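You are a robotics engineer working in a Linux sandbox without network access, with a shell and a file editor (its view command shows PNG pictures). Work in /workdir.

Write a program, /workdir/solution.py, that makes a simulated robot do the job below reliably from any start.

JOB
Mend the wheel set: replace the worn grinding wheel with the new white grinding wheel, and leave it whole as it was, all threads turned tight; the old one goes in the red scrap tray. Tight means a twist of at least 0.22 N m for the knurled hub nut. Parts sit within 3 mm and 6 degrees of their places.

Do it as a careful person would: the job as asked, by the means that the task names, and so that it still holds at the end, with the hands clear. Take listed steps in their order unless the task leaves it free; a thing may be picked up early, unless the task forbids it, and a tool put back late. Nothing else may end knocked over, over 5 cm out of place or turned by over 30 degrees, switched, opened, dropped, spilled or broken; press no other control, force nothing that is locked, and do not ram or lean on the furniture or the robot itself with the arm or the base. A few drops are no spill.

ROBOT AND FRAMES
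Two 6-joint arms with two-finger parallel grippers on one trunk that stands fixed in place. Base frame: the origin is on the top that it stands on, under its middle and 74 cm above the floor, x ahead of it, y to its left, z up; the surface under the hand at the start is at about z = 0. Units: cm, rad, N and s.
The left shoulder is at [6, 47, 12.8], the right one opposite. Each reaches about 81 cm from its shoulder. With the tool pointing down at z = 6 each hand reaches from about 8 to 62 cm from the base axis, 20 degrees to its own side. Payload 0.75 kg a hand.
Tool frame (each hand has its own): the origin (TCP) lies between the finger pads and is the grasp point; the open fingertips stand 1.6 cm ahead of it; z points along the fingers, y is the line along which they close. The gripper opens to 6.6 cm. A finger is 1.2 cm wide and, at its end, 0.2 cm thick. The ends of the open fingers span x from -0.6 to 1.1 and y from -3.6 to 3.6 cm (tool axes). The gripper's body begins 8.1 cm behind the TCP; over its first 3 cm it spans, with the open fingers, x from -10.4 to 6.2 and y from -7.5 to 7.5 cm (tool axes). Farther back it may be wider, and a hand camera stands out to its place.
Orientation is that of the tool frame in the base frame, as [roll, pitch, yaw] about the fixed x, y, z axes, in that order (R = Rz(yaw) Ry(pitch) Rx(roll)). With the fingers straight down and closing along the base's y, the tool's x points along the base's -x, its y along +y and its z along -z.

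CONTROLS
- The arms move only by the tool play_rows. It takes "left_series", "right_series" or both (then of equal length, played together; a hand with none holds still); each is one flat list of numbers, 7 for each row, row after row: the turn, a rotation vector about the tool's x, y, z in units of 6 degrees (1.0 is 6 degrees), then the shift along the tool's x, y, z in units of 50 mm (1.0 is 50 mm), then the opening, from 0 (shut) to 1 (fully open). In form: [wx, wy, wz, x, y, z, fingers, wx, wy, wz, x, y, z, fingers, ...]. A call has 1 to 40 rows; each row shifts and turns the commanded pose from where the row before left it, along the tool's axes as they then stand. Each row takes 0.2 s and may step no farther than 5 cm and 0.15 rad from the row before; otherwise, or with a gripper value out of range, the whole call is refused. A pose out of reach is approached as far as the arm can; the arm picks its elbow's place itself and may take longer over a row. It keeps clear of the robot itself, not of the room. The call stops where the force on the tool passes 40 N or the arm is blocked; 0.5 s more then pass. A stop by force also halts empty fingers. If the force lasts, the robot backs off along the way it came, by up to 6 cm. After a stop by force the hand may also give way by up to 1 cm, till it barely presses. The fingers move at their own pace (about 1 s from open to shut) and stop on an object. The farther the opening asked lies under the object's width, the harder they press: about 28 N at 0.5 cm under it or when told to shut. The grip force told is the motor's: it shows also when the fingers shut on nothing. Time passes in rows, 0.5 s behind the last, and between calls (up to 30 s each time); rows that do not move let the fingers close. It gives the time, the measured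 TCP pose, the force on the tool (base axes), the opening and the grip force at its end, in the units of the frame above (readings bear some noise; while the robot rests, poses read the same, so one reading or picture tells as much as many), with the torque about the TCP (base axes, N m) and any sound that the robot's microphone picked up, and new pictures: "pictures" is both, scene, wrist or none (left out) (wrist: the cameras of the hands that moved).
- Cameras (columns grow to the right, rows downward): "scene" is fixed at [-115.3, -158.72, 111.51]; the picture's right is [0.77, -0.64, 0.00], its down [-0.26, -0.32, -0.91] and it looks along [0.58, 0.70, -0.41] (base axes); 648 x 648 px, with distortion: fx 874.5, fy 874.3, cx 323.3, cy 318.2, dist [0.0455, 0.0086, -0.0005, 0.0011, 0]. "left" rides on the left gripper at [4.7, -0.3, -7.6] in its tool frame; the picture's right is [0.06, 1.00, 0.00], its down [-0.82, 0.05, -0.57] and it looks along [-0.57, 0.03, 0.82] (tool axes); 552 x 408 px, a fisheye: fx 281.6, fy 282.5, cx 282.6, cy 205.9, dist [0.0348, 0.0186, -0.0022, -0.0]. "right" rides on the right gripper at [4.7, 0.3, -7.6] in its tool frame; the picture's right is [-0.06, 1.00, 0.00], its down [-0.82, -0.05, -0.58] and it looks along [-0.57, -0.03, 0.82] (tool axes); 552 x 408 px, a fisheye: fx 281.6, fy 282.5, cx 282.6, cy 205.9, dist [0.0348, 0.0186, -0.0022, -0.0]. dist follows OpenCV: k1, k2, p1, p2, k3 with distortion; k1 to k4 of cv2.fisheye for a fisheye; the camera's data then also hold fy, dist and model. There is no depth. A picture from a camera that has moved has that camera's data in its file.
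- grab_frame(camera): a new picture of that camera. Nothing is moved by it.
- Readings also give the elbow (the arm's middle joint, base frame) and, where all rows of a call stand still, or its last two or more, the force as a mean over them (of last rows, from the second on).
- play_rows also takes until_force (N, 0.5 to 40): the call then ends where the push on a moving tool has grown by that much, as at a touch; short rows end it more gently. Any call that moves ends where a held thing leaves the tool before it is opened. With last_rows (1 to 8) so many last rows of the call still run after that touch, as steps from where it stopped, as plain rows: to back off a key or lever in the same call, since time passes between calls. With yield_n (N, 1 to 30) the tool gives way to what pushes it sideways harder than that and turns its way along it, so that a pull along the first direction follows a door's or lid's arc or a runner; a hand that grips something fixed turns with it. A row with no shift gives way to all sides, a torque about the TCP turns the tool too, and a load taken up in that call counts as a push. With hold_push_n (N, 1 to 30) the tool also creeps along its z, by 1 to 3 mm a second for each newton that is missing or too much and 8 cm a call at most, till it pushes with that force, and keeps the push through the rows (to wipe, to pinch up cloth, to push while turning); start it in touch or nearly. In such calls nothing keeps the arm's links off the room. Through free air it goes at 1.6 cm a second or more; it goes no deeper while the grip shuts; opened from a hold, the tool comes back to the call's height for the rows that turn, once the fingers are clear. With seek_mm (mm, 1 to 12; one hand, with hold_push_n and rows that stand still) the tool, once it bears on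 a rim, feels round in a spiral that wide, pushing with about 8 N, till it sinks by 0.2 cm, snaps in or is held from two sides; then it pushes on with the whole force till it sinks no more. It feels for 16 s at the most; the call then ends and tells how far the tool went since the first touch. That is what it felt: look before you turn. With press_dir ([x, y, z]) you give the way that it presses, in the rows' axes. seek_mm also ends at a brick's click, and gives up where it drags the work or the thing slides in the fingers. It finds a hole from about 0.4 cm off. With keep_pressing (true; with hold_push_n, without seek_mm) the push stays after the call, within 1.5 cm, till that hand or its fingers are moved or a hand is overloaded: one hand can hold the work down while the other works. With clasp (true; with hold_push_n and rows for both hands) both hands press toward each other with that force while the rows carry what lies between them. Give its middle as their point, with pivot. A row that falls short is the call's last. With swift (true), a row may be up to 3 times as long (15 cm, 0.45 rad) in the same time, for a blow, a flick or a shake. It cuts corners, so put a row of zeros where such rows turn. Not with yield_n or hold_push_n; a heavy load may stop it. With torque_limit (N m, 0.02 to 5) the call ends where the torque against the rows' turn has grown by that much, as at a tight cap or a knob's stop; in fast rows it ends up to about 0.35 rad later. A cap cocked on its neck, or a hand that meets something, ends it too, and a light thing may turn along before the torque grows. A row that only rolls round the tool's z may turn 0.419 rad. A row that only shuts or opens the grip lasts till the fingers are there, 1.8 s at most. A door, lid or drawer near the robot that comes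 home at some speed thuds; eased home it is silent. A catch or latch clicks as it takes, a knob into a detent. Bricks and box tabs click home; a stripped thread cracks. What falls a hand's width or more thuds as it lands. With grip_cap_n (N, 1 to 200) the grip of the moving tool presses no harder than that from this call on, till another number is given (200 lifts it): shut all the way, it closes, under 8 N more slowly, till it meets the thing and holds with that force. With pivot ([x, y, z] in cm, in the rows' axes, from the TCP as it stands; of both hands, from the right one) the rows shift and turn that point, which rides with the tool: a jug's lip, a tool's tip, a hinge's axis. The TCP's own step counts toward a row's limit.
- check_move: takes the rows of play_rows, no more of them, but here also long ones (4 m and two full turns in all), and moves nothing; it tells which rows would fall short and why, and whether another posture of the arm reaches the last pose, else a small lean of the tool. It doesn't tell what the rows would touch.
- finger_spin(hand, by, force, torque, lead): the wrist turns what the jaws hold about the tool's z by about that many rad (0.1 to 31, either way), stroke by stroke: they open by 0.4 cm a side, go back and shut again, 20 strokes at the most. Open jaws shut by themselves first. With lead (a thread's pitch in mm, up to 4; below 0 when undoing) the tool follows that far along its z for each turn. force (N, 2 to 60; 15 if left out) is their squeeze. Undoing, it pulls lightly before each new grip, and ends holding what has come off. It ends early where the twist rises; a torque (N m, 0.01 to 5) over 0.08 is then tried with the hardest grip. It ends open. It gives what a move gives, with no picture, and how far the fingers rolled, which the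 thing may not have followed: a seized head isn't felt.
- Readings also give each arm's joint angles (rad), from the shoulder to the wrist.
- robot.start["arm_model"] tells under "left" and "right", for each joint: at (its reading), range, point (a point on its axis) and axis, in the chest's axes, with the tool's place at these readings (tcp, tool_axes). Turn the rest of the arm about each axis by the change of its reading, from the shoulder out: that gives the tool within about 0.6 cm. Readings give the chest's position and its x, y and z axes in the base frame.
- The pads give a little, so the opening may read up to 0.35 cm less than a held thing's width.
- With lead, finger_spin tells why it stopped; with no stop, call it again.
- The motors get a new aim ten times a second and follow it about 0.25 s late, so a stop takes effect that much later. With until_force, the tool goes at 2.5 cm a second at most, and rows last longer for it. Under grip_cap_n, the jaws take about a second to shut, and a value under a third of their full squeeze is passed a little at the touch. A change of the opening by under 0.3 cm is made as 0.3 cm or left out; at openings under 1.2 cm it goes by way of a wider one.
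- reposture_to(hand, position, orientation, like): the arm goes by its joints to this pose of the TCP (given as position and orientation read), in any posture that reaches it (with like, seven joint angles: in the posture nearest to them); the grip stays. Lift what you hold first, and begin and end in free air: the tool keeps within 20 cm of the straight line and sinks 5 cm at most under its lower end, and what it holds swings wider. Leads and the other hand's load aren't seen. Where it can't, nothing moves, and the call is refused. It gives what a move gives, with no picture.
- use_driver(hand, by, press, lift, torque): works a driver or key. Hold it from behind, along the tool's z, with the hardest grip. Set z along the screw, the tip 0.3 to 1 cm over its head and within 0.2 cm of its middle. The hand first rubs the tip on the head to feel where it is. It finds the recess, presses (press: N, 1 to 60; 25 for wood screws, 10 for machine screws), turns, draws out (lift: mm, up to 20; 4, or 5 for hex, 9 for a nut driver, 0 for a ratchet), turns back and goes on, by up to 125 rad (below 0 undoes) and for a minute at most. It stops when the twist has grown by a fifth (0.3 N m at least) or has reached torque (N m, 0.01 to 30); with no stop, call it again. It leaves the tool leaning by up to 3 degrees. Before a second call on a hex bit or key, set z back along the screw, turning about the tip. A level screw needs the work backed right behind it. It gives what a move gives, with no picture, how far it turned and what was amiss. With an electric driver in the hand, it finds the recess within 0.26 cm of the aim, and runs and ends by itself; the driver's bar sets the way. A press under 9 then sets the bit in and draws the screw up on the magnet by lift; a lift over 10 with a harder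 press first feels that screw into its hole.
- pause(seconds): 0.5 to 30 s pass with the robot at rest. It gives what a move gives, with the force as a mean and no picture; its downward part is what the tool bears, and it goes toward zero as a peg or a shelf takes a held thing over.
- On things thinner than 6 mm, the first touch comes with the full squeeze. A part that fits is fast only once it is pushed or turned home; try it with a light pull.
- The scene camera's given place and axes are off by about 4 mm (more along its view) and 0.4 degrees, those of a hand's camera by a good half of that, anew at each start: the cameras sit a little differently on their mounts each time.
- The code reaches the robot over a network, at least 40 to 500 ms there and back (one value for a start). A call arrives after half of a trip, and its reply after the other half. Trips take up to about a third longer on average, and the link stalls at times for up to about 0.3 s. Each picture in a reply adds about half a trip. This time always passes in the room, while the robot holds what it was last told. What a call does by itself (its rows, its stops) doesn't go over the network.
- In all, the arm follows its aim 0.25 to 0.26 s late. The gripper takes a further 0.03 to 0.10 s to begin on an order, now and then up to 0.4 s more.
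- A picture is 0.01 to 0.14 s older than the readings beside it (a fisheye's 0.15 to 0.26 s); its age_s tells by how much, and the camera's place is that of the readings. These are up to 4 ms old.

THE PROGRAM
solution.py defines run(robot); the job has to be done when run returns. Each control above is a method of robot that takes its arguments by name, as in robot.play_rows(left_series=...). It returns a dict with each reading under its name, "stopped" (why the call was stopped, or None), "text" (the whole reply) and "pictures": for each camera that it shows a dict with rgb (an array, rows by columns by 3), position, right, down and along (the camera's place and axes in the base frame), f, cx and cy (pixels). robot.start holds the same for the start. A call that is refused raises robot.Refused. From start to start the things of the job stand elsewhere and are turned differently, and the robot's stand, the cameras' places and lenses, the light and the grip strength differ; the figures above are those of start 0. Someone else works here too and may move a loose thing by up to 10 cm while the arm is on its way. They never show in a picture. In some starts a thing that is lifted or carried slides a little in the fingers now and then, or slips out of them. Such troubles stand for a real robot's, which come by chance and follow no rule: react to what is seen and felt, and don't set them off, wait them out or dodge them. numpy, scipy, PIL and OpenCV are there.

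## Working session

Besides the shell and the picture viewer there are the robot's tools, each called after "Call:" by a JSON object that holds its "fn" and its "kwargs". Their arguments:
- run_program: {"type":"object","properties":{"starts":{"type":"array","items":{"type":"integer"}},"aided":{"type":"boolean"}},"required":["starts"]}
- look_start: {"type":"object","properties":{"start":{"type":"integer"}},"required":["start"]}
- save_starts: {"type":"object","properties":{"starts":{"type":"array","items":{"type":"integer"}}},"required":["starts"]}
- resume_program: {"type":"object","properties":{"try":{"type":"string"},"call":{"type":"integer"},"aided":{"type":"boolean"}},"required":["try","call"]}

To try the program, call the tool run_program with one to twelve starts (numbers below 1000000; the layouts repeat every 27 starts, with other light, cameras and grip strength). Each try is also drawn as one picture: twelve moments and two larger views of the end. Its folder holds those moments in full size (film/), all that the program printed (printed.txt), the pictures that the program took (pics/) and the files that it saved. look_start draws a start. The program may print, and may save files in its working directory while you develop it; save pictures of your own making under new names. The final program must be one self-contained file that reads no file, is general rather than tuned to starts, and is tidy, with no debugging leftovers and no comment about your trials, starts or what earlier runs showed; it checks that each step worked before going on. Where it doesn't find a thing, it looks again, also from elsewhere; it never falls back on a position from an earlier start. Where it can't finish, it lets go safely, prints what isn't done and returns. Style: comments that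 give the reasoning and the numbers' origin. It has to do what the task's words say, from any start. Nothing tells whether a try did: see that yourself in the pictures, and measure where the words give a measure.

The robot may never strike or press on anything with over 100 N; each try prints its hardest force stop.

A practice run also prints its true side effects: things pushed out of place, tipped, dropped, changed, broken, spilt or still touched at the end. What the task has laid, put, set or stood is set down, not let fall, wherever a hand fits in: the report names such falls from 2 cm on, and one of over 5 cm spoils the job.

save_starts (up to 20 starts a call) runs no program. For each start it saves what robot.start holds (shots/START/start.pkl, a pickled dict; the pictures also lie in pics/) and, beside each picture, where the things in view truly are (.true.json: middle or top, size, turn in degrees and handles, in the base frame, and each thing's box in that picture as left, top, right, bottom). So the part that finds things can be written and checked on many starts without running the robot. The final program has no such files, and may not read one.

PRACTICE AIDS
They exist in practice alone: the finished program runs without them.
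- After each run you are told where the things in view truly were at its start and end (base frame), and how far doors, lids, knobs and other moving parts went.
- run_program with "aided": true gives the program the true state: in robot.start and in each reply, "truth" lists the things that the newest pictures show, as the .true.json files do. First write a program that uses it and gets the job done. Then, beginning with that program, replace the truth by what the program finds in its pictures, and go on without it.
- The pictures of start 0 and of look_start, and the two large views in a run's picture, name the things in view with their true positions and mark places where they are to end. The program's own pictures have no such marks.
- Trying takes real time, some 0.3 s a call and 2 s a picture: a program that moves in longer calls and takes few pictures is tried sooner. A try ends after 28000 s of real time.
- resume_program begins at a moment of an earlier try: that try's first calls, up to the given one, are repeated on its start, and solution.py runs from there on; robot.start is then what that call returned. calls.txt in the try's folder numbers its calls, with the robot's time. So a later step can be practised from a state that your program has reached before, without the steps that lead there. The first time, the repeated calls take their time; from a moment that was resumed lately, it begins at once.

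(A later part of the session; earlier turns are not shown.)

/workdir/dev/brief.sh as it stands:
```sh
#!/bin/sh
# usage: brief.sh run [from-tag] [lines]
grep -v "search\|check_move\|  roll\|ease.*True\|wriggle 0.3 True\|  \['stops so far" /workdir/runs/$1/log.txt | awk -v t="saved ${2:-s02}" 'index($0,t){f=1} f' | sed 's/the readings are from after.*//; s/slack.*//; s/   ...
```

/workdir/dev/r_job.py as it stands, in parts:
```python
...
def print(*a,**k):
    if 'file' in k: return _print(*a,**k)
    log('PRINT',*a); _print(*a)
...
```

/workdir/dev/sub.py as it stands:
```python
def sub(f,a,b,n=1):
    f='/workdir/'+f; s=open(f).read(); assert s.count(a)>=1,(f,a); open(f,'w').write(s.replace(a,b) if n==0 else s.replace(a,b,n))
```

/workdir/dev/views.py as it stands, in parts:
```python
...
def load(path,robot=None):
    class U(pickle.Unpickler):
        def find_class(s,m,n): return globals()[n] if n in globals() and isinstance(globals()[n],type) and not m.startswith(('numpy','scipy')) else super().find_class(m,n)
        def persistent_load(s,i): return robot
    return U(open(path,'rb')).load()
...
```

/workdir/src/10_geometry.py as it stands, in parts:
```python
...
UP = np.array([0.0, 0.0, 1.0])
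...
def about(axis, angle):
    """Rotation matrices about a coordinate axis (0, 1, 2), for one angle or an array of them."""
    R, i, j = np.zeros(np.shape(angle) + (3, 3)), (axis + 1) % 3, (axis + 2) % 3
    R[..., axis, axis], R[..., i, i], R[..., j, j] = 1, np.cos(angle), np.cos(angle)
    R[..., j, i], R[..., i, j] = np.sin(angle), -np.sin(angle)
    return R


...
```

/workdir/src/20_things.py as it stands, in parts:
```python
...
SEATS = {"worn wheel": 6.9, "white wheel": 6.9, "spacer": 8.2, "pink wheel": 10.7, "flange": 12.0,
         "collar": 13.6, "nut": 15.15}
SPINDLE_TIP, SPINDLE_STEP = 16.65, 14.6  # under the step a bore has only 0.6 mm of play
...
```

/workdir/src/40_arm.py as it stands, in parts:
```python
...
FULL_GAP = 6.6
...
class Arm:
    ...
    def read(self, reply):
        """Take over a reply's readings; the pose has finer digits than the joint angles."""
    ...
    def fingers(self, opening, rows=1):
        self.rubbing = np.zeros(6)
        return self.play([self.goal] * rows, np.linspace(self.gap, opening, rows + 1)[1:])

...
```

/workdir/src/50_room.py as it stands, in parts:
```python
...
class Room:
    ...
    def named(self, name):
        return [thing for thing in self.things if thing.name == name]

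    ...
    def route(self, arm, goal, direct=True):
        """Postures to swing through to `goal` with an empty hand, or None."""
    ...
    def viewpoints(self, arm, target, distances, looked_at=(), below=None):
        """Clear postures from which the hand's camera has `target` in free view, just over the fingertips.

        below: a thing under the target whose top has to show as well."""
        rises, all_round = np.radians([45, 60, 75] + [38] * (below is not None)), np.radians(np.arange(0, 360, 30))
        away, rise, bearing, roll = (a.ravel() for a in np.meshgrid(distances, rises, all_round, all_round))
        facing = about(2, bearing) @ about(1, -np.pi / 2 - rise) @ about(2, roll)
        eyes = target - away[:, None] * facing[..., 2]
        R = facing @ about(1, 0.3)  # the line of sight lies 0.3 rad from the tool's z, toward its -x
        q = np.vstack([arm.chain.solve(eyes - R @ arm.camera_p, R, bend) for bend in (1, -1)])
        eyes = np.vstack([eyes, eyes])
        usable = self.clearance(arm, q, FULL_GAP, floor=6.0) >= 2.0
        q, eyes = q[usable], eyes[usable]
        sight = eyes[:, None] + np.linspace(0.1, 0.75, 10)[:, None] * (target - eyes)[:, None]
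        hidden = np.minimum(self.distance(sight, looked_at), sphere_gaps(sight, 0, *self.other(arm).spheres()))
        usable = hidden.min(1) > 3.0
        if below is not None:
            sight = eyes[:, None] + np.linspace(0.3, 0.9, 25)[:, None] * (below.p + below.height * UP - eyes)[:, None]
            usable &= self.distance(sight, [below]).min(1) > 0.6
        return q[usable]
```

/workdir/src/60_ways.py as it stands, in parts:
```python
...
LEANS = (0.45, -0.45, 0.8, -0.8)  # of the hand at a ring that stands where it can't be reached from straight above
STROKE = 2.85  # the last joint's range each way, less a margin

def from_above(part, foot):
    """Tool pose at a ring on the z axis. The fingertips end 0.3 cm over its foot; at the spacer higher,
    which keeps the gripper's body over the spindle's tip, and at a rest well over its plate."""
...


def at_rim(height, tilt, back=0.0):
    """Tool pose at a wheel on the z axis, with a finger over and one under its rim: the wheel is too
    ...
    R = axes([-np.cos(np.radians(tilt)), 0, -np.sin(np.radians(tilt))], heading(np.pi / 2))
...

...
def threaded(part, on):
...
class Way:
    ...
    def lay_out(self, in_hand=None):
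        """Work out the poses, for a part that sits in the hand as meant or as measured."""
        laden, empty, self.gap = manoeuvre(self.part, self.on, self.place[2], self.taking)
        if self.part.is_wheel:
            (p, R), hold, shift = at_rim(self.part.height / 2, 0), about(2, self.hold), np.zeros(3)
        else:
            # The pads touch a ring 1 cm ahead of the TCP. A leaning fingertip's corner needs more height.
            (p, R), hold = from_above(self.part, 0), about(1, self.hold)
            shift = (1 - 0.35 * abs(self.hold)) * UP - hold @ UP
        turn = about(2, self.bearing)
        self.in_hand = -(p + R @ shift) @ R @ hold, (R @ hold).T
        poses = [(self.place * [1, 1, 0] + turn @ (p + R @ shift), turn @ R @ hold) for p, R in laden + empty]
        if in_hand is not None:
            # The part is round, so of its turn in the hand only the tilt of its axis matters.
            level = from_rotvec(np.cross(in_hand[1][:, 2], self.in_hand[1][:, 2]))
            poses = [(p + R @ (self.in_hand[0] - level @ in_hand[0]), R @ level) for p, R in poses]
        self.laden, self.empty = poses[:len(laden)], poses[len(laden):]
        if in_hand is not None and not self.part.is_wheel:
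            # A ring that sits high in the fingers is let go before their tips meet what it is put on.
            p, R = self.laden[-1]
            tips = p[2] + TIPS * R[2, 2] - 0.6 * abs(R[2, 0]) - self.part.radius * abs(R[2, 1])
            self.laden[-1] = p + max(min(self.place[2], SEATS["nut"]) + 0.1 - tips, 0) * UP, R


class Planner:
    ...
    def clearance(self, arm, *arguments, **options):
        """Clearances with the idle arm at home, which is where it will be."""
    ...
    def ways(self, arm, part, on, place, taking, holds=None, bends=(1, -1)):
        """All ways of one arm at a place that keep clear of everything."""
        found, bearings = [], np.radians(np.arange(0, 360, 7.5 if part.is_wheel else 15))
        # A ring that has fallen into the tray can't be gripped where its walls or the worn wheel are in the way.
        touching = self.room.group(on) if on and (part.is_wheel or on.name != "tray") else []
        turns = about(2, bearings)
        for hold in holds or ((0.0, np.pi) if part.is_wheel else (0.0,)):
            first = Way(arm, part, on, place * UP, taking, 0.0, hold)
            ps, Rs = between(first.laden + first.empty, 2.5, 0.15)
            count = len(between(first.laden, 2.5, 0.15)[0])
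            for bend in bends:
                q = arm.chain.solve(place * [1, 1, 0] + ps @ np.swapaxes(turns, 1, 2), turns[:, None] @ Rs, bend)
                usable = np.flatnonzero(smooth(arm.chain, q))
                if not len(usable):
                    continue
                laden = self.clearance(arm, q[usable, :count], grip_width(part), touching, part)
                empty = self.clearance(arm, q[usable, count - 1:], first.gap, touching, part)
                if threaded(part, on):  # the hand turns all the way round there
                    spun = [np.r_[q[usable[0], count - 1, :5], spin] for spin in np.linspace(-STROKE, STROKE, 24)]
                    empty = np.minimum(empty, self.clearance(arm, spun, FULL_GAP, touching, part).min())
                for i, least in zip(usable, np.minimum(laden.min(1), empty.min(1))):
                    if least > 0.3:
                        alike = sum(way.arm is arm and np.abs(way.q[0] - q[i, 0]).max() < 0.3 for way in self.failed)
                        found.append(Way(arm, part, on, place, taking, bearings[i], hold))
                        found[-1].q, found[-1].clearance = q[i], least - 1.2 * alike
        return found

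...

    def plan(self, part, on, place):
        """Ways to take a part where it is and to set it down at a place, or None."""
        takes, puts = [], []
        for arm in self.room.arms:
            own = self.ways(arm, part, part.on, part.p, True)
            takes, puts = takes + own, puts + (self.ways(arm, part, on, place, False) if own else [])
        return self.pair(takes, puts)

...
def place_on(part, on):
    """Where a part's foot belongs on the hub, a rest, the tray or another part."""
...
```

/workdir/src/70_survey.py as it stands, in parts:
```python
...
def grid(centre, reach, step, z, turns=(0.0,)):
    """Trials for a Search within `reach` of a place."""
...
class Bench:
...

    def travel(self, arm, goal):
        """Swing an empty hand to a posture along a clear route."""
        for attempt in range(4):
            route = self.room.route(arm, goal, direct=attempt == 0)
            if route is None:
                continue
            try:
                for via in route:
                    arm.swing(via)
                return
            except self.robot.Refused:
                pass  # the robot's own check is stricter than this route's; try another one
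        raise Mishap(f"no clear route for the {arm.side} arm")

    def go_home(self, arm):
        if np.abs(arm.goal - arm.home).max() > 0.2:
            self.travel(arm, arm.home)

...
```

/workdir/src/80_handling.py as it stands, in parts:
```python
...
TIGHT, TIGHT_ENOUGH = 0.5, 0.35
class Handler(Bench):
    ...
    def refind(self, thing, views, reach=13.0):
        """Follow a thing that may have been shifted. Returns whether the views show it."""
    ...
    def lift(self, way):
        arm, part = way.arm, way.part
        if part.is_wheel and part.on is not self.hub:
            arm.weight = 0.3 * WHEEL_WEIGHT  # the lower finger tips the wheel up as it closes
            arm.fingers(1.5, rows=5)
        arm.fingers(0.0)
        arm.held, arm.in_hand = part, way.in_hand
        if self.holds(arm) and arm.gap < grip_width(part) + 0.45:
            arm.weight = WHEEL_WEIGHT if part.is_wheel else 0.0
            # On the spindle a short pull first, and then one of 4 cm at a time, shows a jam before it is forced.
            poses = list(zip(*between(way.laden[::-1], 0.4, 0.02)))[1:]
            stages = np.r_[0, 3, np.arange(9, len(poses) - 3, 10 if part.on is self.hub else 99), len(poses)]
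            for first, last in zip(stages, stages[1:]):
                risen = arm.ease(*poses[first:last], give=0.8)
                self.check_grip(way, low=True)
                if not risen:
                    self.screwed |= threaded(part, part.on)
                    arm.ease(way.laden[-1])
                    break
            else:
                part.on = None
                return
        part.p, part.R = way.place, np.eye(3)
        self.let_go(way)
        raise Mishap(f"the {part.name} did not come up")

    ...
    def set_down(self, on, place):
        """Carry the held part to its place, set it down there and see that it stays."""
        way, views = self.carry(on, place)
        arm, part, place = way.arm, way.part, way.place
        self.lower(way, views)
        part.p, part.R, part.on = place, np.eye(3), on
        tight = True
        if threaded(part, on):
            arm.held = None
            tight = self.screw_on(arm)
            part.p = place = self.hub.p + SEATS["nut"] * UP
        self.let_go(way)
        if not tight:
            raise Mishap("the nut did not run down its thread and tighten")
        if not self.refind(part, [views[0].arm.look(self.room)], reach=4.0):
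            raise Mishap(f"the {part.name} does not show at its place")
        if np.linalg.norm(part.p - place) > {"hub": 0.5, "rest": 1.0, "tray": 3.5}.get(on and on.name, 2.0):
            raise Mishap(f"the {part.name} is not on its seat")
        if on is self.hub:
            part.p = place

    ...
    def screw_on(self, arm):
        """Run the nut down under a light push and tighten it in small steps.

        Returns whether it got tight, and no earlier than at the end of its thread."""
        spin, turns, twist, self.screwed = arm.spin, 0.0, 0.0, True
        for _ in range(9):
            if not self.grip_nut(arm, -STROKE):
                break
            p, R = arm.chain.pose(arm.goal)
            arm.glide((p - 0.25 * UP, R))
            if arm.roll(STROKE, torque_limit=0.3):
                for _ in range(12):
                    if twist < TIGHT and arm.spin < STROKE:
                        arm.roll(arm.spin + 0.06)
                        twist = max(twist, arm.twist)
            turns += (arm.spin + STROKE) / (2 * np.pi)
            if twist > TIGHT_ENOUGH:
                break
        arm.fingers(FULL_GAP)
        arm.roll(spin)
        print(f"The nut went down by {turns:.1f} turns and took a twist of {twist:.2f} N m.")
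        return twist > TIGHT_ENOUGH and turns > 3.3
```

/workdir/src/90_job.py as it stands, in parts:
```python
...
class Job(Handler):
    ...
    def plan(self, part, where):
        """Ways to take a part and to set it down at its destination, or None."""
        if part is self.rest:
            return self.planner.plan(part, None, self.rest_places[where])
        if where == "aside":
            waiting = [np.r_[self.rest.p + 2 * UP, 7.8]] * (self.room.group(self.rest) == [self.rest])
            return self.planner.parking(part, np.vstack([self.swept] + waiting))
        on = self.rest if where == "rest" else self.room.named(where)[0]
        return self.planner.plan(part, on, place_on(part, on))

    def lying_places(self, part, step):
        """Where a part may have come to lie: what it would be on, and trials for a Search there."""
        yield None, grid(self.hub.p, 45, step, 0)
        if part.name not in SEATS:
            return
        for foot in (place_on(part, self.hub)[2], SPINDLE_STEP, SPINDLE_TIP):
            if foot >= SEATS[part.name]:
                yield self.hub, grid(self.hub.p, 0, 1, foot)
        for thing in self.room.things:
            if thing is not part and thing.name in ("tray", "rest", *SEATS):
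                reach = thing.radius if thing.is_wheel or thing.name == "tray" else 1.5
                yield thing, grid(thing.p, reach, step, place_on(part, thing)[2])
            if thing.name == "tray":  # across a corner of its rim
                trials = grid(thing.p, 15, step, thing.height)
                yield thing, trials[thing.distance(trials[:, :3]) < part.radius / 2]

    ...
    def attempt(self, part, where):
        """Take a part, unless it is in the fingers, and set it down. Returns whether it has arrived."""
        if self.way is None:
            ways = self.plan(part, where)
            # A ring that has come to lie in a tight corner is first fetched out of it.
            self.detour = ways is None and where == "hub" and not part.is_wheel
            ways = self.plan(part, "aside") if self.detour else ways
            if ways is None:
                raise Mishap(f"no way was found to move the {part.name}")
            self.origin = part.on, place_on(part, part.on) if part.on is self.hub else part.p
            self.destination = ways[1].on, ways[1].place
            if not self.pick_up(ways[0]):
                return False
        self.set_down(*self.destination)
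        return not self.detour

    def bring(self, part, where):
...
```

```bash
cd /workdir; sh dev/brief.sh 046_start172 s07 45; echo; sh dev/brief.sh 046_start168 s07 22; grep -l "worn wheel did not come up" runs/0[2-4]*/printed.txt; ls -d runs/0[3-4]*_start* | wc -l
```

```text
#231 443s saved s07
#231 443s PICK worn wheel right bearing 315 roll 0 clear 0.7
#241 463s nudge
#241 463s ease right False z 8.56 lag [ 0.04 0.11 -2.7 ] gap 1.36 true [0. 0. 8.] tilt 6
#245 474s PRINT Trying again, since the worn wheel did not come up.
#246 474s LOCATE worn wheel [12.52 2.26 6.9 ] err [ 0.02 0. -0.05] tilt 0.0/0 true [13.0, 2.5, 7.6]
#253 485s fits 0.04 2 None worn wheel [ 9.55 -5.49 -0. ] err [-2.94 -7.75 -6.95] tilt 0.0/0 true [13.0, 2.5, 7.6]
#253 485s fits 0.33 2 hub worn wheel [12.56 2.3 6.9 ] err [ 0.07 0.04 -0.05] tilt 0.0/0 true [13.0, 2.5, 7.6]
#253 485s LOCATED worn wheel [12.56 2.3 6.9 ] err [ 0.07 0.04 -0.05] tilt 0.0/0 true [13.0, 2.5, 7.6] hub
#253 485s PICK worn wheel right bearing 315 roll 180 clear 0.8
#264 509s nudge
#264 509s ease right False z 9.22 lag [ 0.05 0.04 -2.04] gap 1.36 true [0. 0. 8.7] tilt 6
#265 512s nudge
#266 513s ease right False z 8.18 lag [0.11 0.1 0.45] gap 1.29 true [0. 0. 7.7] tilt 4
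#269 520s PRINT Trying again, since the worn wheel did not come up.
#270 520s LOCATE worn wheel [12.56 2.3 6.9 ] err [-0.03 0.04 -0.05] tilt 0.0/0 true [13.1, 2.5, 7.6]
#277 530s fits 0.28 2 hub worn wheel [12.55 2.28 6.9 ] err [-0.04 0.02 -0.05] tilt 0.0/0 true [13.1, 2.5, 7.6]
#277 530s LOCATED worn wheel [12.55 2.28 6.9 ] err [-0.04 0.02 -0.05] tilt 0.0/0 true [13.1, 2.5, 7.6] hub
#277 530s PICK worn wheel right bearing 285 roll 180 clear 0.9
#293 563s play_rows stopped in row 10 (right hand): the force on the tool passed its limit at 40 N (
#293 563s ease right False z 11.95 lag [0. 0. 0.] gap 1.31 true [ 0. 0. 11.5] tilt 5
#294 566s nudge
#294 566s ease right False z 9.10 lag [-0.21 0.03 1.37] gap 1.29 true [0. 0. 8.8] tilt 2
#297 574s PRINT Trying again, since the worn wheel did not come up.
#298 574s LOCATE worn wheel [12.55 2.28 6.9 ] err [ 0.06 0.12 -0.05] tilt 0.0/0 true [13.0, 2.4, 7.6]
#305 584s fits 0.28 2 hub worn wheel [12.5 2.23 6.9 ] err [ 0.01 0.07 -0.05] tilt 0.0/0 true [13.0, 2.4, 7.6]
#305 584s LOCATED worn wheel [12.5 2.23 6.9 ] err [ 0.01 0.07 -0.05] tilt 0.0/0 true [13.0, 2.4, 7.6] hub
#305 584s PICK worn wheel right bearing 240 roll 0 clear 0.9
#325 627s grip [0.2 0.7 5.83] [ -0.08 -57.29 1.03] worn wheel [ 15.39 -21.45 13.58] err [ 0.06 -0.07 0.15] tilt 28.8/29 true [16.1, -21.3, 14.0] 
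#325 627s refind True tray [ 15. -21.5 -0. ] err [ 0. -0.46 -0. ] tilt 0.0/0 true [15.5, -20.8, 1.5]
#325 627s LOWER worn wheel [ 15. -21.5 0.4] bearing 150 clear 2.5
#327 630s TRUTH worn grinding wheel [ 16.9 -21.8 5.6] -> [ 16.8 -21.9 4.4] 28
#328 632s TRUTH worn grinding wheel [ 16.8 -21.9 4.4] -> [ 16.2 -21.6 3.1] 17
#329 635s TRUTH worn grinding wheel [ 16.2 -21.6 3.1] -> [ 16. -21.7 1.1] 0
#332 643s refind True worn wheel [ 15.68 -21.84 0.4 ] err [ 0.19 0.1 -0.05] tilt 0.0/0 true [16.0, -21.7, 1.1]
#332 643s saved s08
#332 643s PICK white wheel left bearing 15 roll 180 clear 0.8
#337 652s refind True white wheel [-0.53 20.81 3.4 ] err [-0.02 -0.05 -0.05] tilt 0.0/0 true [0.0, 21.1, 4.1]
#342 660s TRUTH white grinding wheel [ 0. 21.1 4.1] -> [-0.4 21. 4.6] 14
#352 683s grip [-0.13 -0.45 6.29] [-0.43 57.29 0.15] white wheel [12.38 1.76 18.33] err [-0.02 -0. 0.08] tilt 0.5/1 true [12.9, 2.0, 18.9] 
#352 683s LOWER white wheel [12.5 2.26 6.9 ] bearing 82 clear 1.8
#363 711s refind True white wheel [12.54 2.32 6.9 ] err [ 0.05 0.06 -0.05] tilt 0.0/0 true [13.0, 2.5, 7.6]
#363 711s saved s09
#363 711s PICK spacer right bearing 285 roll 0 clear 2.5
#368 720s refind True spacer [ 32.26 -27.58 0. ] err [ 0.06 -0.04 -0.05] tilt 0.0/0 true [32.7, -27.3, 1.3]

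#296 446s saved s07
#296 446s PICK worn wheel right bearing 248 roll 180 clear 1.4
#309 470s nudge
#309 470s ease right False z 13.85 lag [ 0.09 -0.01 -1.26] gap 1.29 true [ 0. 0. 13.7] tilt 1
#313 481s PRINT Trying again, since the worn wheel did not come up.
#314 481s LOCATE worn wheel [17.73 7.31 6.9 ] err [ 0.02 0. -0.05] tilt 0.0/0 true [18.0, 7.5, 7.6]
#322 491s fits 0.35 2 hub worn wheel [17.65 7.29 6.9 ] err [-0.06 -0.01 -0.05] tilt 0.0/0 true [18.0, 7.5, 7.6]
#322 491s LOCATED worn wheel [17.65 7.29 6.9 ] err [-0.06 -0.01 -0.05] tilt 0.0/0 true [18.0, 7.5, 7.6] hub
#322 491s PICK worn wheel right bearing 248 roll 180 clear 1.4
#338 518s nudge
#346 530s grip [-0.12 -0.68 5.72] [-0.25 57.29 0.8 ] worn wheel [ 19.96 -20.09 13.69] err [-0.15 -0.06 0.16] tilt 28.0/28 true [20.7, -19.8, 14.1] 
#346 530s refind True tray [ 19.42 -19.99 -0. ] err [-0.09 -0.1 -0. ] tilt 0.0/0 true [19.8, -19.7, 1.5]
#346 530s LOWER worn wheel [ 19.42 -19.99 0.4 ] bearing 188 clear 2.5
#349 534s TRUTH worn grinding wheel [ 21.4 -19.4 5.7] -> [ 21.4 -19.5 4.4] 27
#350 535s TRUTH worn grinding wheel [ 21.4 -19.5 4.4] -> [ 20.8 -19.6 3. ] 16
#351 538s TRUTH worn grinding wheel [ 20.8 -19.6 3. ] -> [ 18.7 -19.9 2.4] 11
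#352 542s TRUTH worn grinding wheel [ 18.7 -19.9 2.4] -> [ 18.9 -19.9 1.1] 0
#354 545s refind True worn wheel [ 18.52 -19.86 0.4 ] err [-0.1 0.23 -0.05] tilt 0.0/0 true [18.9, -19.9, 1.1]
#354 545s saved s08
#354 545s PICK white wheel left bearing 22 roll 180 clear 2.1
#360 554s refind True white wheel [ 0.63 20.86 3.4 ] err [ 0.11 0.06 -0.05] tilt 0.0/0 true [0.8, 21.0, 4.1]
#361 554s PRINT Trying again, since the robot will not let its hand go to the white wheel that way.
runs/037_start105/printed.txt
runs/046_start168/printed.txt
runs/046_start172/printed.txt
131
```

```bash
cd /workdir; for d in runs/0[2-4]*_start*; do [ -f $d/printed.txt ] || continue; if ! grep -q "DROP" $d/solution.py 2>/dev/null; then echo $d; fi; done > /tmp/nat.txt; wc -l /tmp/nat.txt; cut -d_ -f1 /tmp/nat.txt | uniq -c | tr '\n' ' '; echo; for d in $(cat /tmp/nat.txt); do cat $d/printed.txt; done | grep -i "trying again\|stopped" | sort | uniq -c | sort -rn | head -40
```

```text
120 /tmp/nat.txt
      1 runs/020       1 runs/021       1 runs/022       2 runs/023       2 runs/024       4 runs/025       1 runs/026       4 runs/027       4 runs/028       6 runs/029      12 runs/031      12 runs/032       1 runs/033       1 runs/034       1 runs/035      12 runs/036      12 runs/037      12 runs/038       4 runs/039       2 runs/040      12 runs/041       1 runs/042      12 runs/043 
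     15 Trying again, since the pink wheel does not show in the fingers.
     15 Trying again, since no way was found to move the flange.
     14 Trying again, since the fingers did not get round the nut.
     13 Trying again, since no way was found to move the spacer.
     12 Trying again, since the flange did not come up.
     11 Trying again, since the white wheel does not show in the fingers.
     10 Trying again, since the collar is not in the fingers.
      9 Trying again, since the robot will not let its hand go to the white wheel that way.
      9 Trying again, since the fingers did not get round the collar.
      9 Trying again, since the collar does not go down to its seat.
      5 Trying again, since the spacer is not in the fingers.
      4 Trying again, since the nut is not in the fingers.
      4 Trying again, since the flange is not where it was.
      4 Trying again, since no way was found to move the nut.
      3 Trying again, since the spacer did not come up.
      3 Trying again, since the pink wheel is not where it was.
      3 Trying again, since the pink wheel is not in the fingers.
      3 Trying again, since the flange is not in the fingers.
      2 Trying again, since the white wheel is not where it was.
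      2 Trying again, since the tray does not stay in its place.
      2 Trying again, since the left arm cannot reach a pose.
      2 Trying again, since the flange does not show at its place.
      1 Trying again, since the worn wheel did not come up.
      1 Trying again, since the robot will not let its hand carry the pink wheel that way.
      1 Trying again, since the right hand met something.
      1 Trying again, since the rest is not where it was.
      1 Trying again, since the nut is not where it was.
      1 Trying again, since the nut did not run down its thread and tighten.
      1 Trying again, since the left arm was stopped: stopped (left hand): the force on the tool passed its limit at 40 N (the readings are from after the stop); the commanded pose is now the measured one.
      1 Trying again, since the fingers did not get round the flange.
      1 Trying again, since the collar is not where it was.
      1 Trying again, since the collar did not come up.
```

```bash
cd /workdir; for d in $(cat /tmp/nat.txt); do [ -f $d/log.txt ] && grep -H "left the tool\|slipped" $d/log.txt | cut -c1-200; done | head -40
```

```text
runs/028_start1/log.txt:#396 838s    play_rows stopped in row 5 (left hand): the held thing left the tool; the commanded pose is now the measured one []
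runs/028_start9/log.txt:#435 817s    play_rows stopped in row 5 (right hand): the held thing left the tool; the commanded pose is now the measured one []
runs/029_start15/log.txt:#185 303s    reposture_to stopped (left hand): the held thing left the tool; the commanded pose is now the measured one []
runs/029_start15/log.txt:#222 358s    play_rows stopped in row 3 (left hand): the held thing left the tool; the commanded pose is now the measured one []
runs/032_start11/log.txt:#191 316s    play_rows stopped in row 9 (left hand): the held thing left the tool; the commanded pose is now the measured one []
runs/032_start13/log.txt:#103 198s    play_rows stopped in row 4 (left hand): the held thing left the tool; the commanded pose is now the measured one []
runs/032_start22/log.txt:#197 360s    play_rows stopped in row 5 (right hand): the held thing left the tool; the commanded pose is now the measured one []
runs/036_start37/log.txt:#272 436s    play_rows stopped in row 5 (right hand): the held thing left the tool; the commanded pose is now the measured one []
runs/036_start49/log.txt:#198 326s    play_rows stopped in row 6 (left hand): the held thing left the tool; the commanded pose is now the measured one []
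runs/037_start102/log.txt:#107 197s    play_rows stopped in row 1 (left hand): the held thing left the tool; the commanded pose is now the measured one []
runs/037_start105/log.txt:#122 250s    play_rows stopped in row 9 (left hand): the held thing left the tool; the commanded pose is now the measured one []
runs/037_start107/log.txt:#282 528s    play_rows stopped in row 6 (left hand): the held thing left the tool; the commanded pose is now the measured one []
runs/037_start111/log.txt:#130 267s    play_rows stopped in row 7 (left hand): the held thing left the tool; the commanded pose is now the measured one []
runs/038_start103/log.txt:#124 256s    play_rows stopped in row 8 (left hand): the held thing left the tool; the commanded pose is now the measured one []
runs/038_start103/log.txt:#390 734s    play_rows stopped in row 6 (left hand): the held thing left the tool; the commanded pose is now the measured one []
runs/038_start115/log.txt:#412 696s    play_rows stopped in row 7 (left hand): the held thing left the tool; the commanded pose is now the measured one []
runs/038_start115/log.txt:#503 826s    play_rows stopped in row 1 (left hand): the held thing left the tool; the commanded pose is now the measured one []
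runs/038_start117/log.txt:#126 247s    play_rows stopped in row 7 (left hand): the held thing left the tool; the commanded pose is now the measured one []
runs/038_start119/log.txt:#128 257s    play_rows stopped in row 7 (left hand): the held thing left the tool; the commanded pose is now the measured one []
runs/040_start126/log.txt:#272 460s    play_rows stopped in row 5 (left hand): the held thing left the tool; the commanded pose is now the measured one []
runs/043_start129/log.txt:#102 202s    play_rows stopped in row 9 (left hand): the held thing left the tool; the commanded pose is now the measured one ['heard: thud']
runs/043_start132/log.txt:#124 259s    play_rows stopped in row 9 (left hand): the held thing left the tool; the commanded pose is now the measured one []
```

```bash
cd /workdir; ls runs/046_start168/ | grep -i nut | tr '\n' ' '; python3 - <<'E'
import pickle,cv2,numpy as np,glob
fs=sorted(glob.glob('runs/046_start168/v*_gripnut.jpg'))+sorted(glob.glob('runs/046_start168/v*_refindnut.jpg'))[:2]
ims=[]
for f in [fs[0],fs[1],fs[2],fs[3],fs[-2],fs[-1]]:
    pic=pickle.load(open(f.rsplit('_',1)[0]+'.pkl','rb'))[0]
    im=pic['rgb'][:,:,::-1].astype(float)
    im=(255*(im/255)**0.6).astype(np.uint8)
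    ims.append(cv2.resize(im[120:360,160:400],None,fx=2,fy=2,interpolation=cv2.INTER_CUBIC)); print(f)
cv2.imwrite('/tmp/nut.png',np.vstack([np.hstack(ims[:3]),np.hstack(ims[3:])]))
E
```

```text
v01_refindnut.jpg v02_gripnut.jpg v03_refindnut.jpg v36_refindnut.jpg v37_gripnut.jpg v38_gripnut.jpg v39_gripnut.jpg v40_gripnut.jpg v41_gripnut.jpg v42_gripnut.jpg runs/046_start168/v02_gripnut.jpg
runs/046_start168/v37_gripnut.jpg
runs/046_start168/v38_gripnut.jpg
runs/046_start168/v39_gripnut.jpg
runs/046_start168/v01_refindnut.jpg
runs/046_start168/v03_refindnut.jpg
```

View /tmp/nut.png

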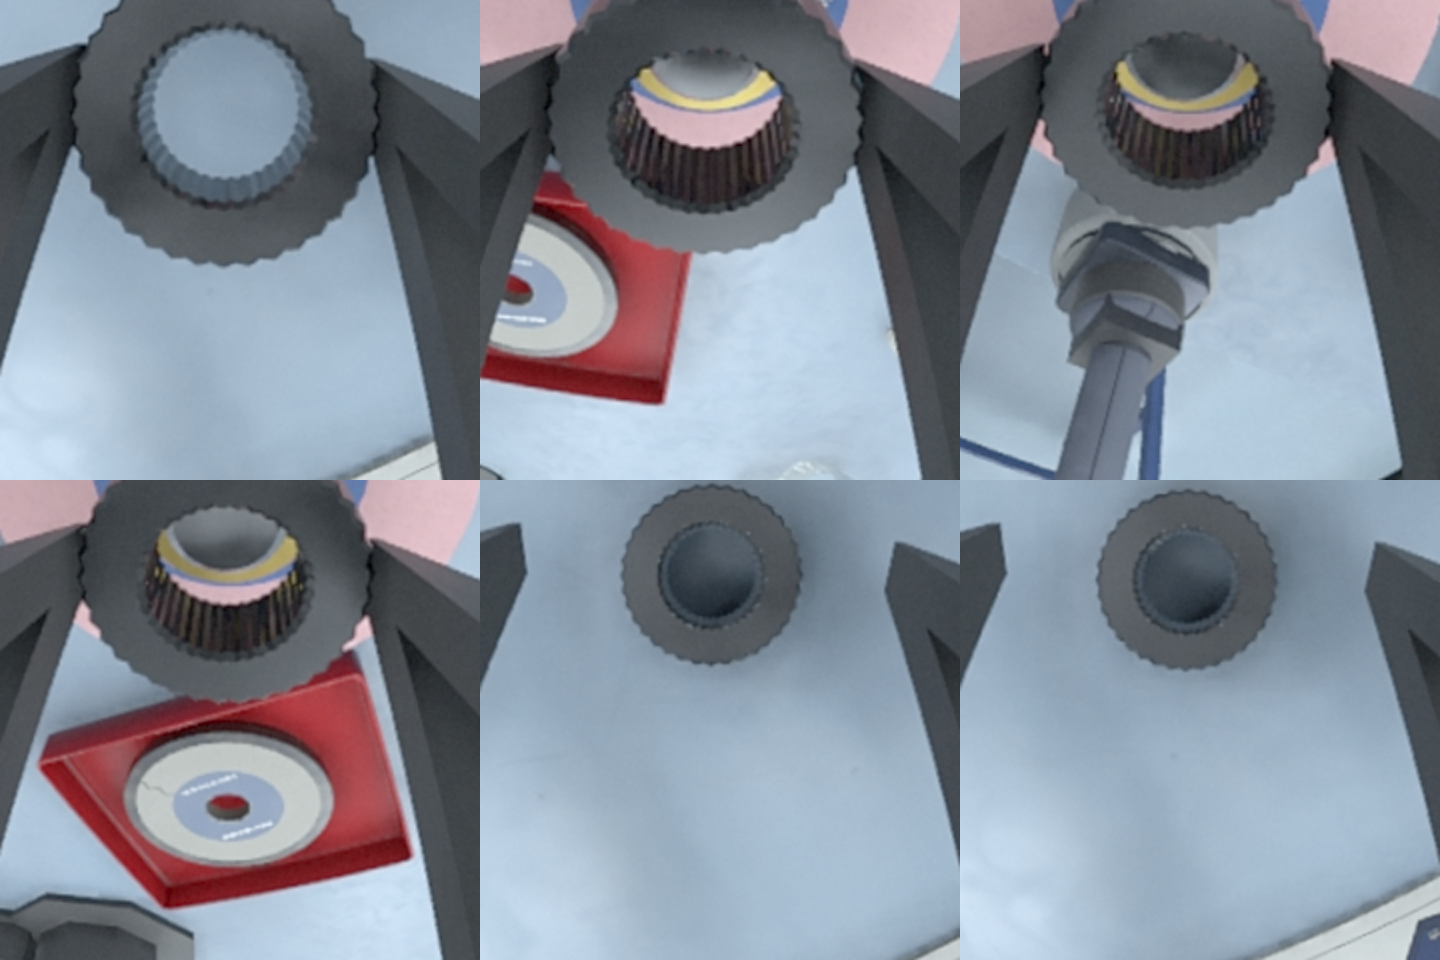

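```bash
cd /workdir; cp -r src old/src_046; cat dev/sub.py; grep -n "def unit" -A3 src/10_geometry.py; grep -n "def between" -A16 src/10_geometry.py; sed -n 1,40p src/10_geometry.py; grep -n "screwed" src/* dev/*.py
```

```text
def sub(f,a,b,n=1):
    f='/workdir/'+f; s=open(f).read(); assert s.count(a)>=1,(f,a); open(f,'w').write(s.replace(a,b) if n==0 else s.replace(a,b,n))
50:def unit(v):
51-    return v / (np.linalg.norm(v, axis=-1, keepdims=True) + 1e-12)
52-
53-
69:def between(poses, step=1.5, turn=0.08):
70-    """Poses (position, rotation) along straight lines through the given ones, as two arrays."""
71-    ps, Rs = [poses[0][0]], [poses[0][1]]
72-    for (p0, R0), (p1, R1) in zip(poses, poses[1:]):
73-        w = to_rotvec(R0.T @ R1)
74-        n = max(1, int(np.ceil(max(np.linalg.norm(p1 - p0) / step, np.linalg.norm(w) / turn))))
75-        for t in np.arange(1, n + 1) / n:
76-            ps.append(p0 + t * (p1 - p0))
77-            Rs.append(R0 @ from_rotvec(t * w))
78-    return np.array(ps), np.array(Rs)
79-
80-
81-# ---------------------------------------------------------------- kinematics
82-
83-# Link vectors in cm with all joints at zero, worked out from robot.start["arm_model"].
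84-UPPER_ARM, FOREARM, HAND = np.array([5.95, 0.0, 30.0]), 30.0, 19.98
85-PINCH = 5.8  # from the TCP to the middle of a wheel held by its rim; the fingers then lap it by 3.3 cm
"""Replaces the worn grinding wheel of the wheel set with the white one.

From the hub up, the set is: worn wheel, spacer, pink wheel, flange, collar and hub nut. The program
 1. finds all things with the hand cameras and calibrates both arms on the set, since the readings
    are some degrees off while a bore has less than a millimetre of play;
 2. plans all moves of the wheels before it undoes anything;
 3. unscrews the nut, lays the rings (nut, collar, flange, spacer) on the bench and the pink wheel
    on a free rest, and puts the worn wheel in the scrap tray;
 4. stacks the parts again on the white wheel, runs the nut down and tightens it.
Each part is checked as it is gripped, in the fingers and after it is set down. One that has slipped
or been shifted is searched for and fetched again.

Units are cm, rad, N and N m; places are in the base frame unless another one is named.
"""
import itertools

import numpy as np
import cv2
from scipy.spatial.transform import Rotation

UP = np.array([0.0, 0.0, 1.0])


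class Trouble(Exception):
    """The job can't go on."""


class Mishap(Trouble):
    """A step went wrong in a way that is worth another attempt."""


# ---------------------------------------------------------------- geometry

def about(axis, angle):
    """Rotation matrices about a coordinate axis (0, 1, 2), for one angle or an array of them."""
    R, i, j = np.zeros(np.shape(angle) + (3, 3)), (axis + 1) % 3, (axis + 2) % 3
    R[..., axis, axis], R[..., i, i], R[..., j, j] = 1, np.cos(angle), np.cos(angle)
    R[..., j, i], R[..., i, j] = np.sin(angle), -np.sin(angle)
    return R

src/80_handling.py:19:        self.screwed = True  # whether the nut is on its thread; one that only lies on it is just lifted off
src/80_handling.py:111:        if threaded(part, part.on) and self.screwed:
src/80_handling.py:147:                    self.screwed |= threaded(part, part.on)
src/80_handling.py:296:            self.screwed = False
src/80_handling.py:307:        spin, turns, twist, self.screwed = arm.spin, 0.0, 0.0, True
```

```bash
cd /workdir; python3 - <<'E'
exec(open('dev/sub.py').read())
W='src/60_ways.py'; H='src/80_handling.py'; J='src/90_job.py'; S='src/70_survey.py'; R='src/50_room.py'
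sub(W,'''STROKE = 2.85''','''SIDEWAYS = (np.pi / 2, -np.pi / 2)  # a level hand takes a ring with the one lean and sets it down with the other
STROKE = 2.85''')
sub(W,'''        if self.part.is_wheel:
            (p, R), hold, shift = at_rim(self.part.height / 2, 0), about(2, self.hold), np.zeros(3)
        else:
            # The pads touch a ring 1 cm ahead of the TCP. A leaning fingertip's corner needs more height.
            (p, R), hold = from_above(self.part, 0), about(1, self.hold)
            shift = (1 - 0.35 * abs(self.hold)) * UP - hold @ UP
        turn = about(2, self.bearing)
        self.in_hand = -(p + R @ shift) @ R @ hold, (R @ hold).T
        poses''','''        if self.part.is_wheel:
            (p, R), hold, shift = at_rim(self.part.height / 2, 0), about(2, self.hold), np.zeros(3)
        else:
            # The pads touch a ring 1 cm ahead of the TCP. A leaning fingertip's corner needs more height.
            (p, R), hold = from_above(self.part, 0), about(1, self.hold)
            shift = (1 - 0.28 * abs(np.sin(2 * self.hold))) * UP - hold @ UP
        turn = about(2, self.bearing)
        self.in_hand = -(p + R @ shift) @ R @ hold, (R @ hold).T
        if self.taking and self.hold in SIDEWAYS:
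            hold, shift = hold.T, UP - hold.T @ UP
        poses''')
sub(W,'''                if threaded(part, on):  # the hand turns all the way round there''','''                if threaded(part, on) and hold not in SIDEWAYS:  # the hand turns all the way round there''')
sub(W,'''    def plan(self, part, on, place):''','''    def plan(self, part, on, place, holds=None):''')
sub(W,'''            own = self.ways(arm, part, part.on, part.p, True)
            takes, puts = takes + own, puts + (self.ways(arm, part, on, place, False) if own else [])''','''            own = self.ways(arm, part, part.on, part.p, True, holds)
            takes, puts = takes + own, puts + (self.ways(arm, part, on, place, False, holds) if own else [])''')
sub(H,'''        self.screwed = True  # whether the nut is on its thread; one that only lies on it is just lifted off''','''        self.nut_is = "screwed"  # or "loose" or "upside down"; these two are lifted off without turning''')
sub(H,'''and self.screwed:''','''and self.nut_is == "screwed":''')
sub(H,'''                    self.screwed |= threaded(part, part.on)
''','''                    self.nut_is = "screwed" if threaded(part, part.on) else self.nut_is
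''')
sub(H,'''                part.on = None
                return''','''                part.on, self.nut_is = None, "loose"
                return''')
sub(H,'''            self.screwed = False''','''            self.nut_is = "loose"''')
sub(H,'''        spin, turns, twist, self.screwed = arm.spin, 0.0, 0.0, True''','''        spin, turns, twist, self.nut_is = arm.spin, 0.0, 0.0, "screwed"''')
sub(H,'''            if twist > TIGHT_ENOUGH:
                break
        arm.fingers(FULL_GAP)''','''            if twist > TIGHT_ENOUGH:
                break
        else:
            self.nut_is = "upside down"  # as it may be after a fall; its faces look alike, but only one takes
        arm.fingers(FULL_GAP)''')
sub(H,'''        if threaded(part, on):
            arm.held = None''','''        if threaded(part, on) and way.hold not in SIDEWAYS:
            arm.held = None''')
sub(J,'''        return self.planner.plan(part, on, place_on(part, on))
''','''        turn_over = self.nut_is == "upside down" and part.on is self.hub
        return self.planner.plan(part, on, place_on(part, on), SIDEWAYS if turn_over else None)
''')
sub(J,'''        return not self.detour
''','''        return not (self.detour or self.way.hold in SIDEWAYS)
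''')
sub(J,'''        for foot in (place_on(part, self.hub)[2], SPINDLE_STEP, SPINDLE_TIP):''','''        for foot in {SEATS[part.name], place_on(part, self.hub)[2], SPINDLE_STEP, SPINDLE_TIP}:''')
sub(J,'''            if thing is not part and thing.name in ("tray", "rest", *SEATS):
                reach = thing.radius if thing.is_wheel or thing.name == "tray" else 1.5
                yield thing, grid(thing.p, reach, step, place_on(part, thing)[2])
''','''            # A rest's head would pass for the flange, so only wheels are looked for on the rests.
            if thing is not part and (thing.name in ("tray", *SEATS) or thing.name == "rest" and part.is_wheel):
                reach = thing.radius if thing.is_wheel or thing.name == "tray" else 1.5
                yield thing, grid(thing.p, reach, step, place_on(part, thing)[2])
''')
sub(J,'''                continue
            for part.on, trials''','''                continue
            self.refind(room.named("tray")[0], views, reach=6.0)  # a falling part can knock it aside
            for part.on, trials''')
sub(S,'''    def travel(self, arm, goal):
        """Swing an empty hand to a posture along a clear route."""
        for attempt in range(4):''','''    def travel(self, arm, goal, attempts=4):
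        """Swing an empty hand to a posture along a clear route."""
        for attempt in range(attempts):''')
sub(S,'''            self.travel(arm, arm.home)''','''            self.travel(arm, arm.home, attempts=12)''')
sub(R,'''        usable = self.clearance(arm, q, FULL_GAP, floor=6.0) >= 2.0
''','''        # The work lies on the arm's inner side; from far round the outer side it is a long way back.
        usable = (self.clearance(arm, q, FULL_GAP, floor=6.0) >= 2.0) & (q[:, 0] > -1.5)
''')
E
grep -n "sign" src/10_geometry.py | head -20; cat dev/off.py; cat dev/r_break.py; sed -n 150,175p runs/046_start168/log.txt | head -0; grep -n "saved s13\|^#66[0-9]" runs/046_start168/log.txt | cut -c1-150 | head
```

```text
99:        self.sign = np.sign(model["axis"][0][2])
113:            R = R @ about(axis, q[..., j] * (self.sign if axis == 2 else 1))
126:        ax = np.stack([R[..., 1] if j in (1, 2, 4) else self.sign * R[..., 2]
159:        q = np.stack([self.sign * yaw, lift, fore - lift, self.sign * roll, pitch, self.sign * spin], -1)
import sys,pickle,json,glob,time; sys.path.insert(0,'/workdir/dev')
for f in sorted(glob.glob('/workdir/src/*.py')): exec(compile(open(f).read(),f,'exec'))
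from layouts import layout
from mont import mont
np.set_printoptions(precision=2,suppress=True,linewidth=200)
class Still:
    def __init__(s,start): s.start=start

RESUME='/workdir/runs/038_start113/s13.pkl'
def EXTRA(job,spy):
    for t in job.room.things: t.colour=t.pieces[0][4]
    w=job.work
    def undo(arm):
        p=job.hub.p+from_above(Thing('nut',UP),SEATS['nut'])[0]
        arm.settle((p+2.3*UP,arm.pose[1])); arm.settle((p,arm.pose[1]))
        job.grip_nut(arm,1.0); out=[]
        for i in range(45):
            arm.roll(arm.spin-0.02); out.append((round(arm.chain.sign*arm.q[5],3),arm.reply[arm.side+'_moment'][2],arm.gap,[t['yaw'] for t in true_of(spy,'nut')]))
            if i%3==0: fresh()
        log('UNDO','\n'.join(map(str,out)))
        arm.fingers(FULL_GAP); arm.glide((p+5*UP,arm.pose[1]))
    def work():
        w(); undo(job.way.arm)
    job.work=work
    wrapm(Arm,'roll',after=lambda s,r,to,**k:(fresh(),log('     nut yaw',[(t['yaw'],t['centre']) for t in true_of(spy,'nut')])))
492:#583 872s saved s13
527:#663 1003s   roll 2.85 -> 2.84 twist 0.13 lag [ 0.01 -0.08  0.38] gap 4.97
528:#665 1006s   roll -0.30 -> -0.28 twist 0.02 lag [ 0.02 -0.02  0.38] gap 6.54
529:#665 1006s PRINT The nut went down by 8.2 turns and took a twist of 0.00 N m.
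530:#665 1006s SCREWED False
531:#667 1008s PRINT Trying again, since the nut did not run down its thread and tighten.
532:#668 1008s LOCATE nut [17.71  7.31 15.15] err [0.   0.1  0.05] tilt 0.0/180 true [18.0, 7.4, 16.1]
```

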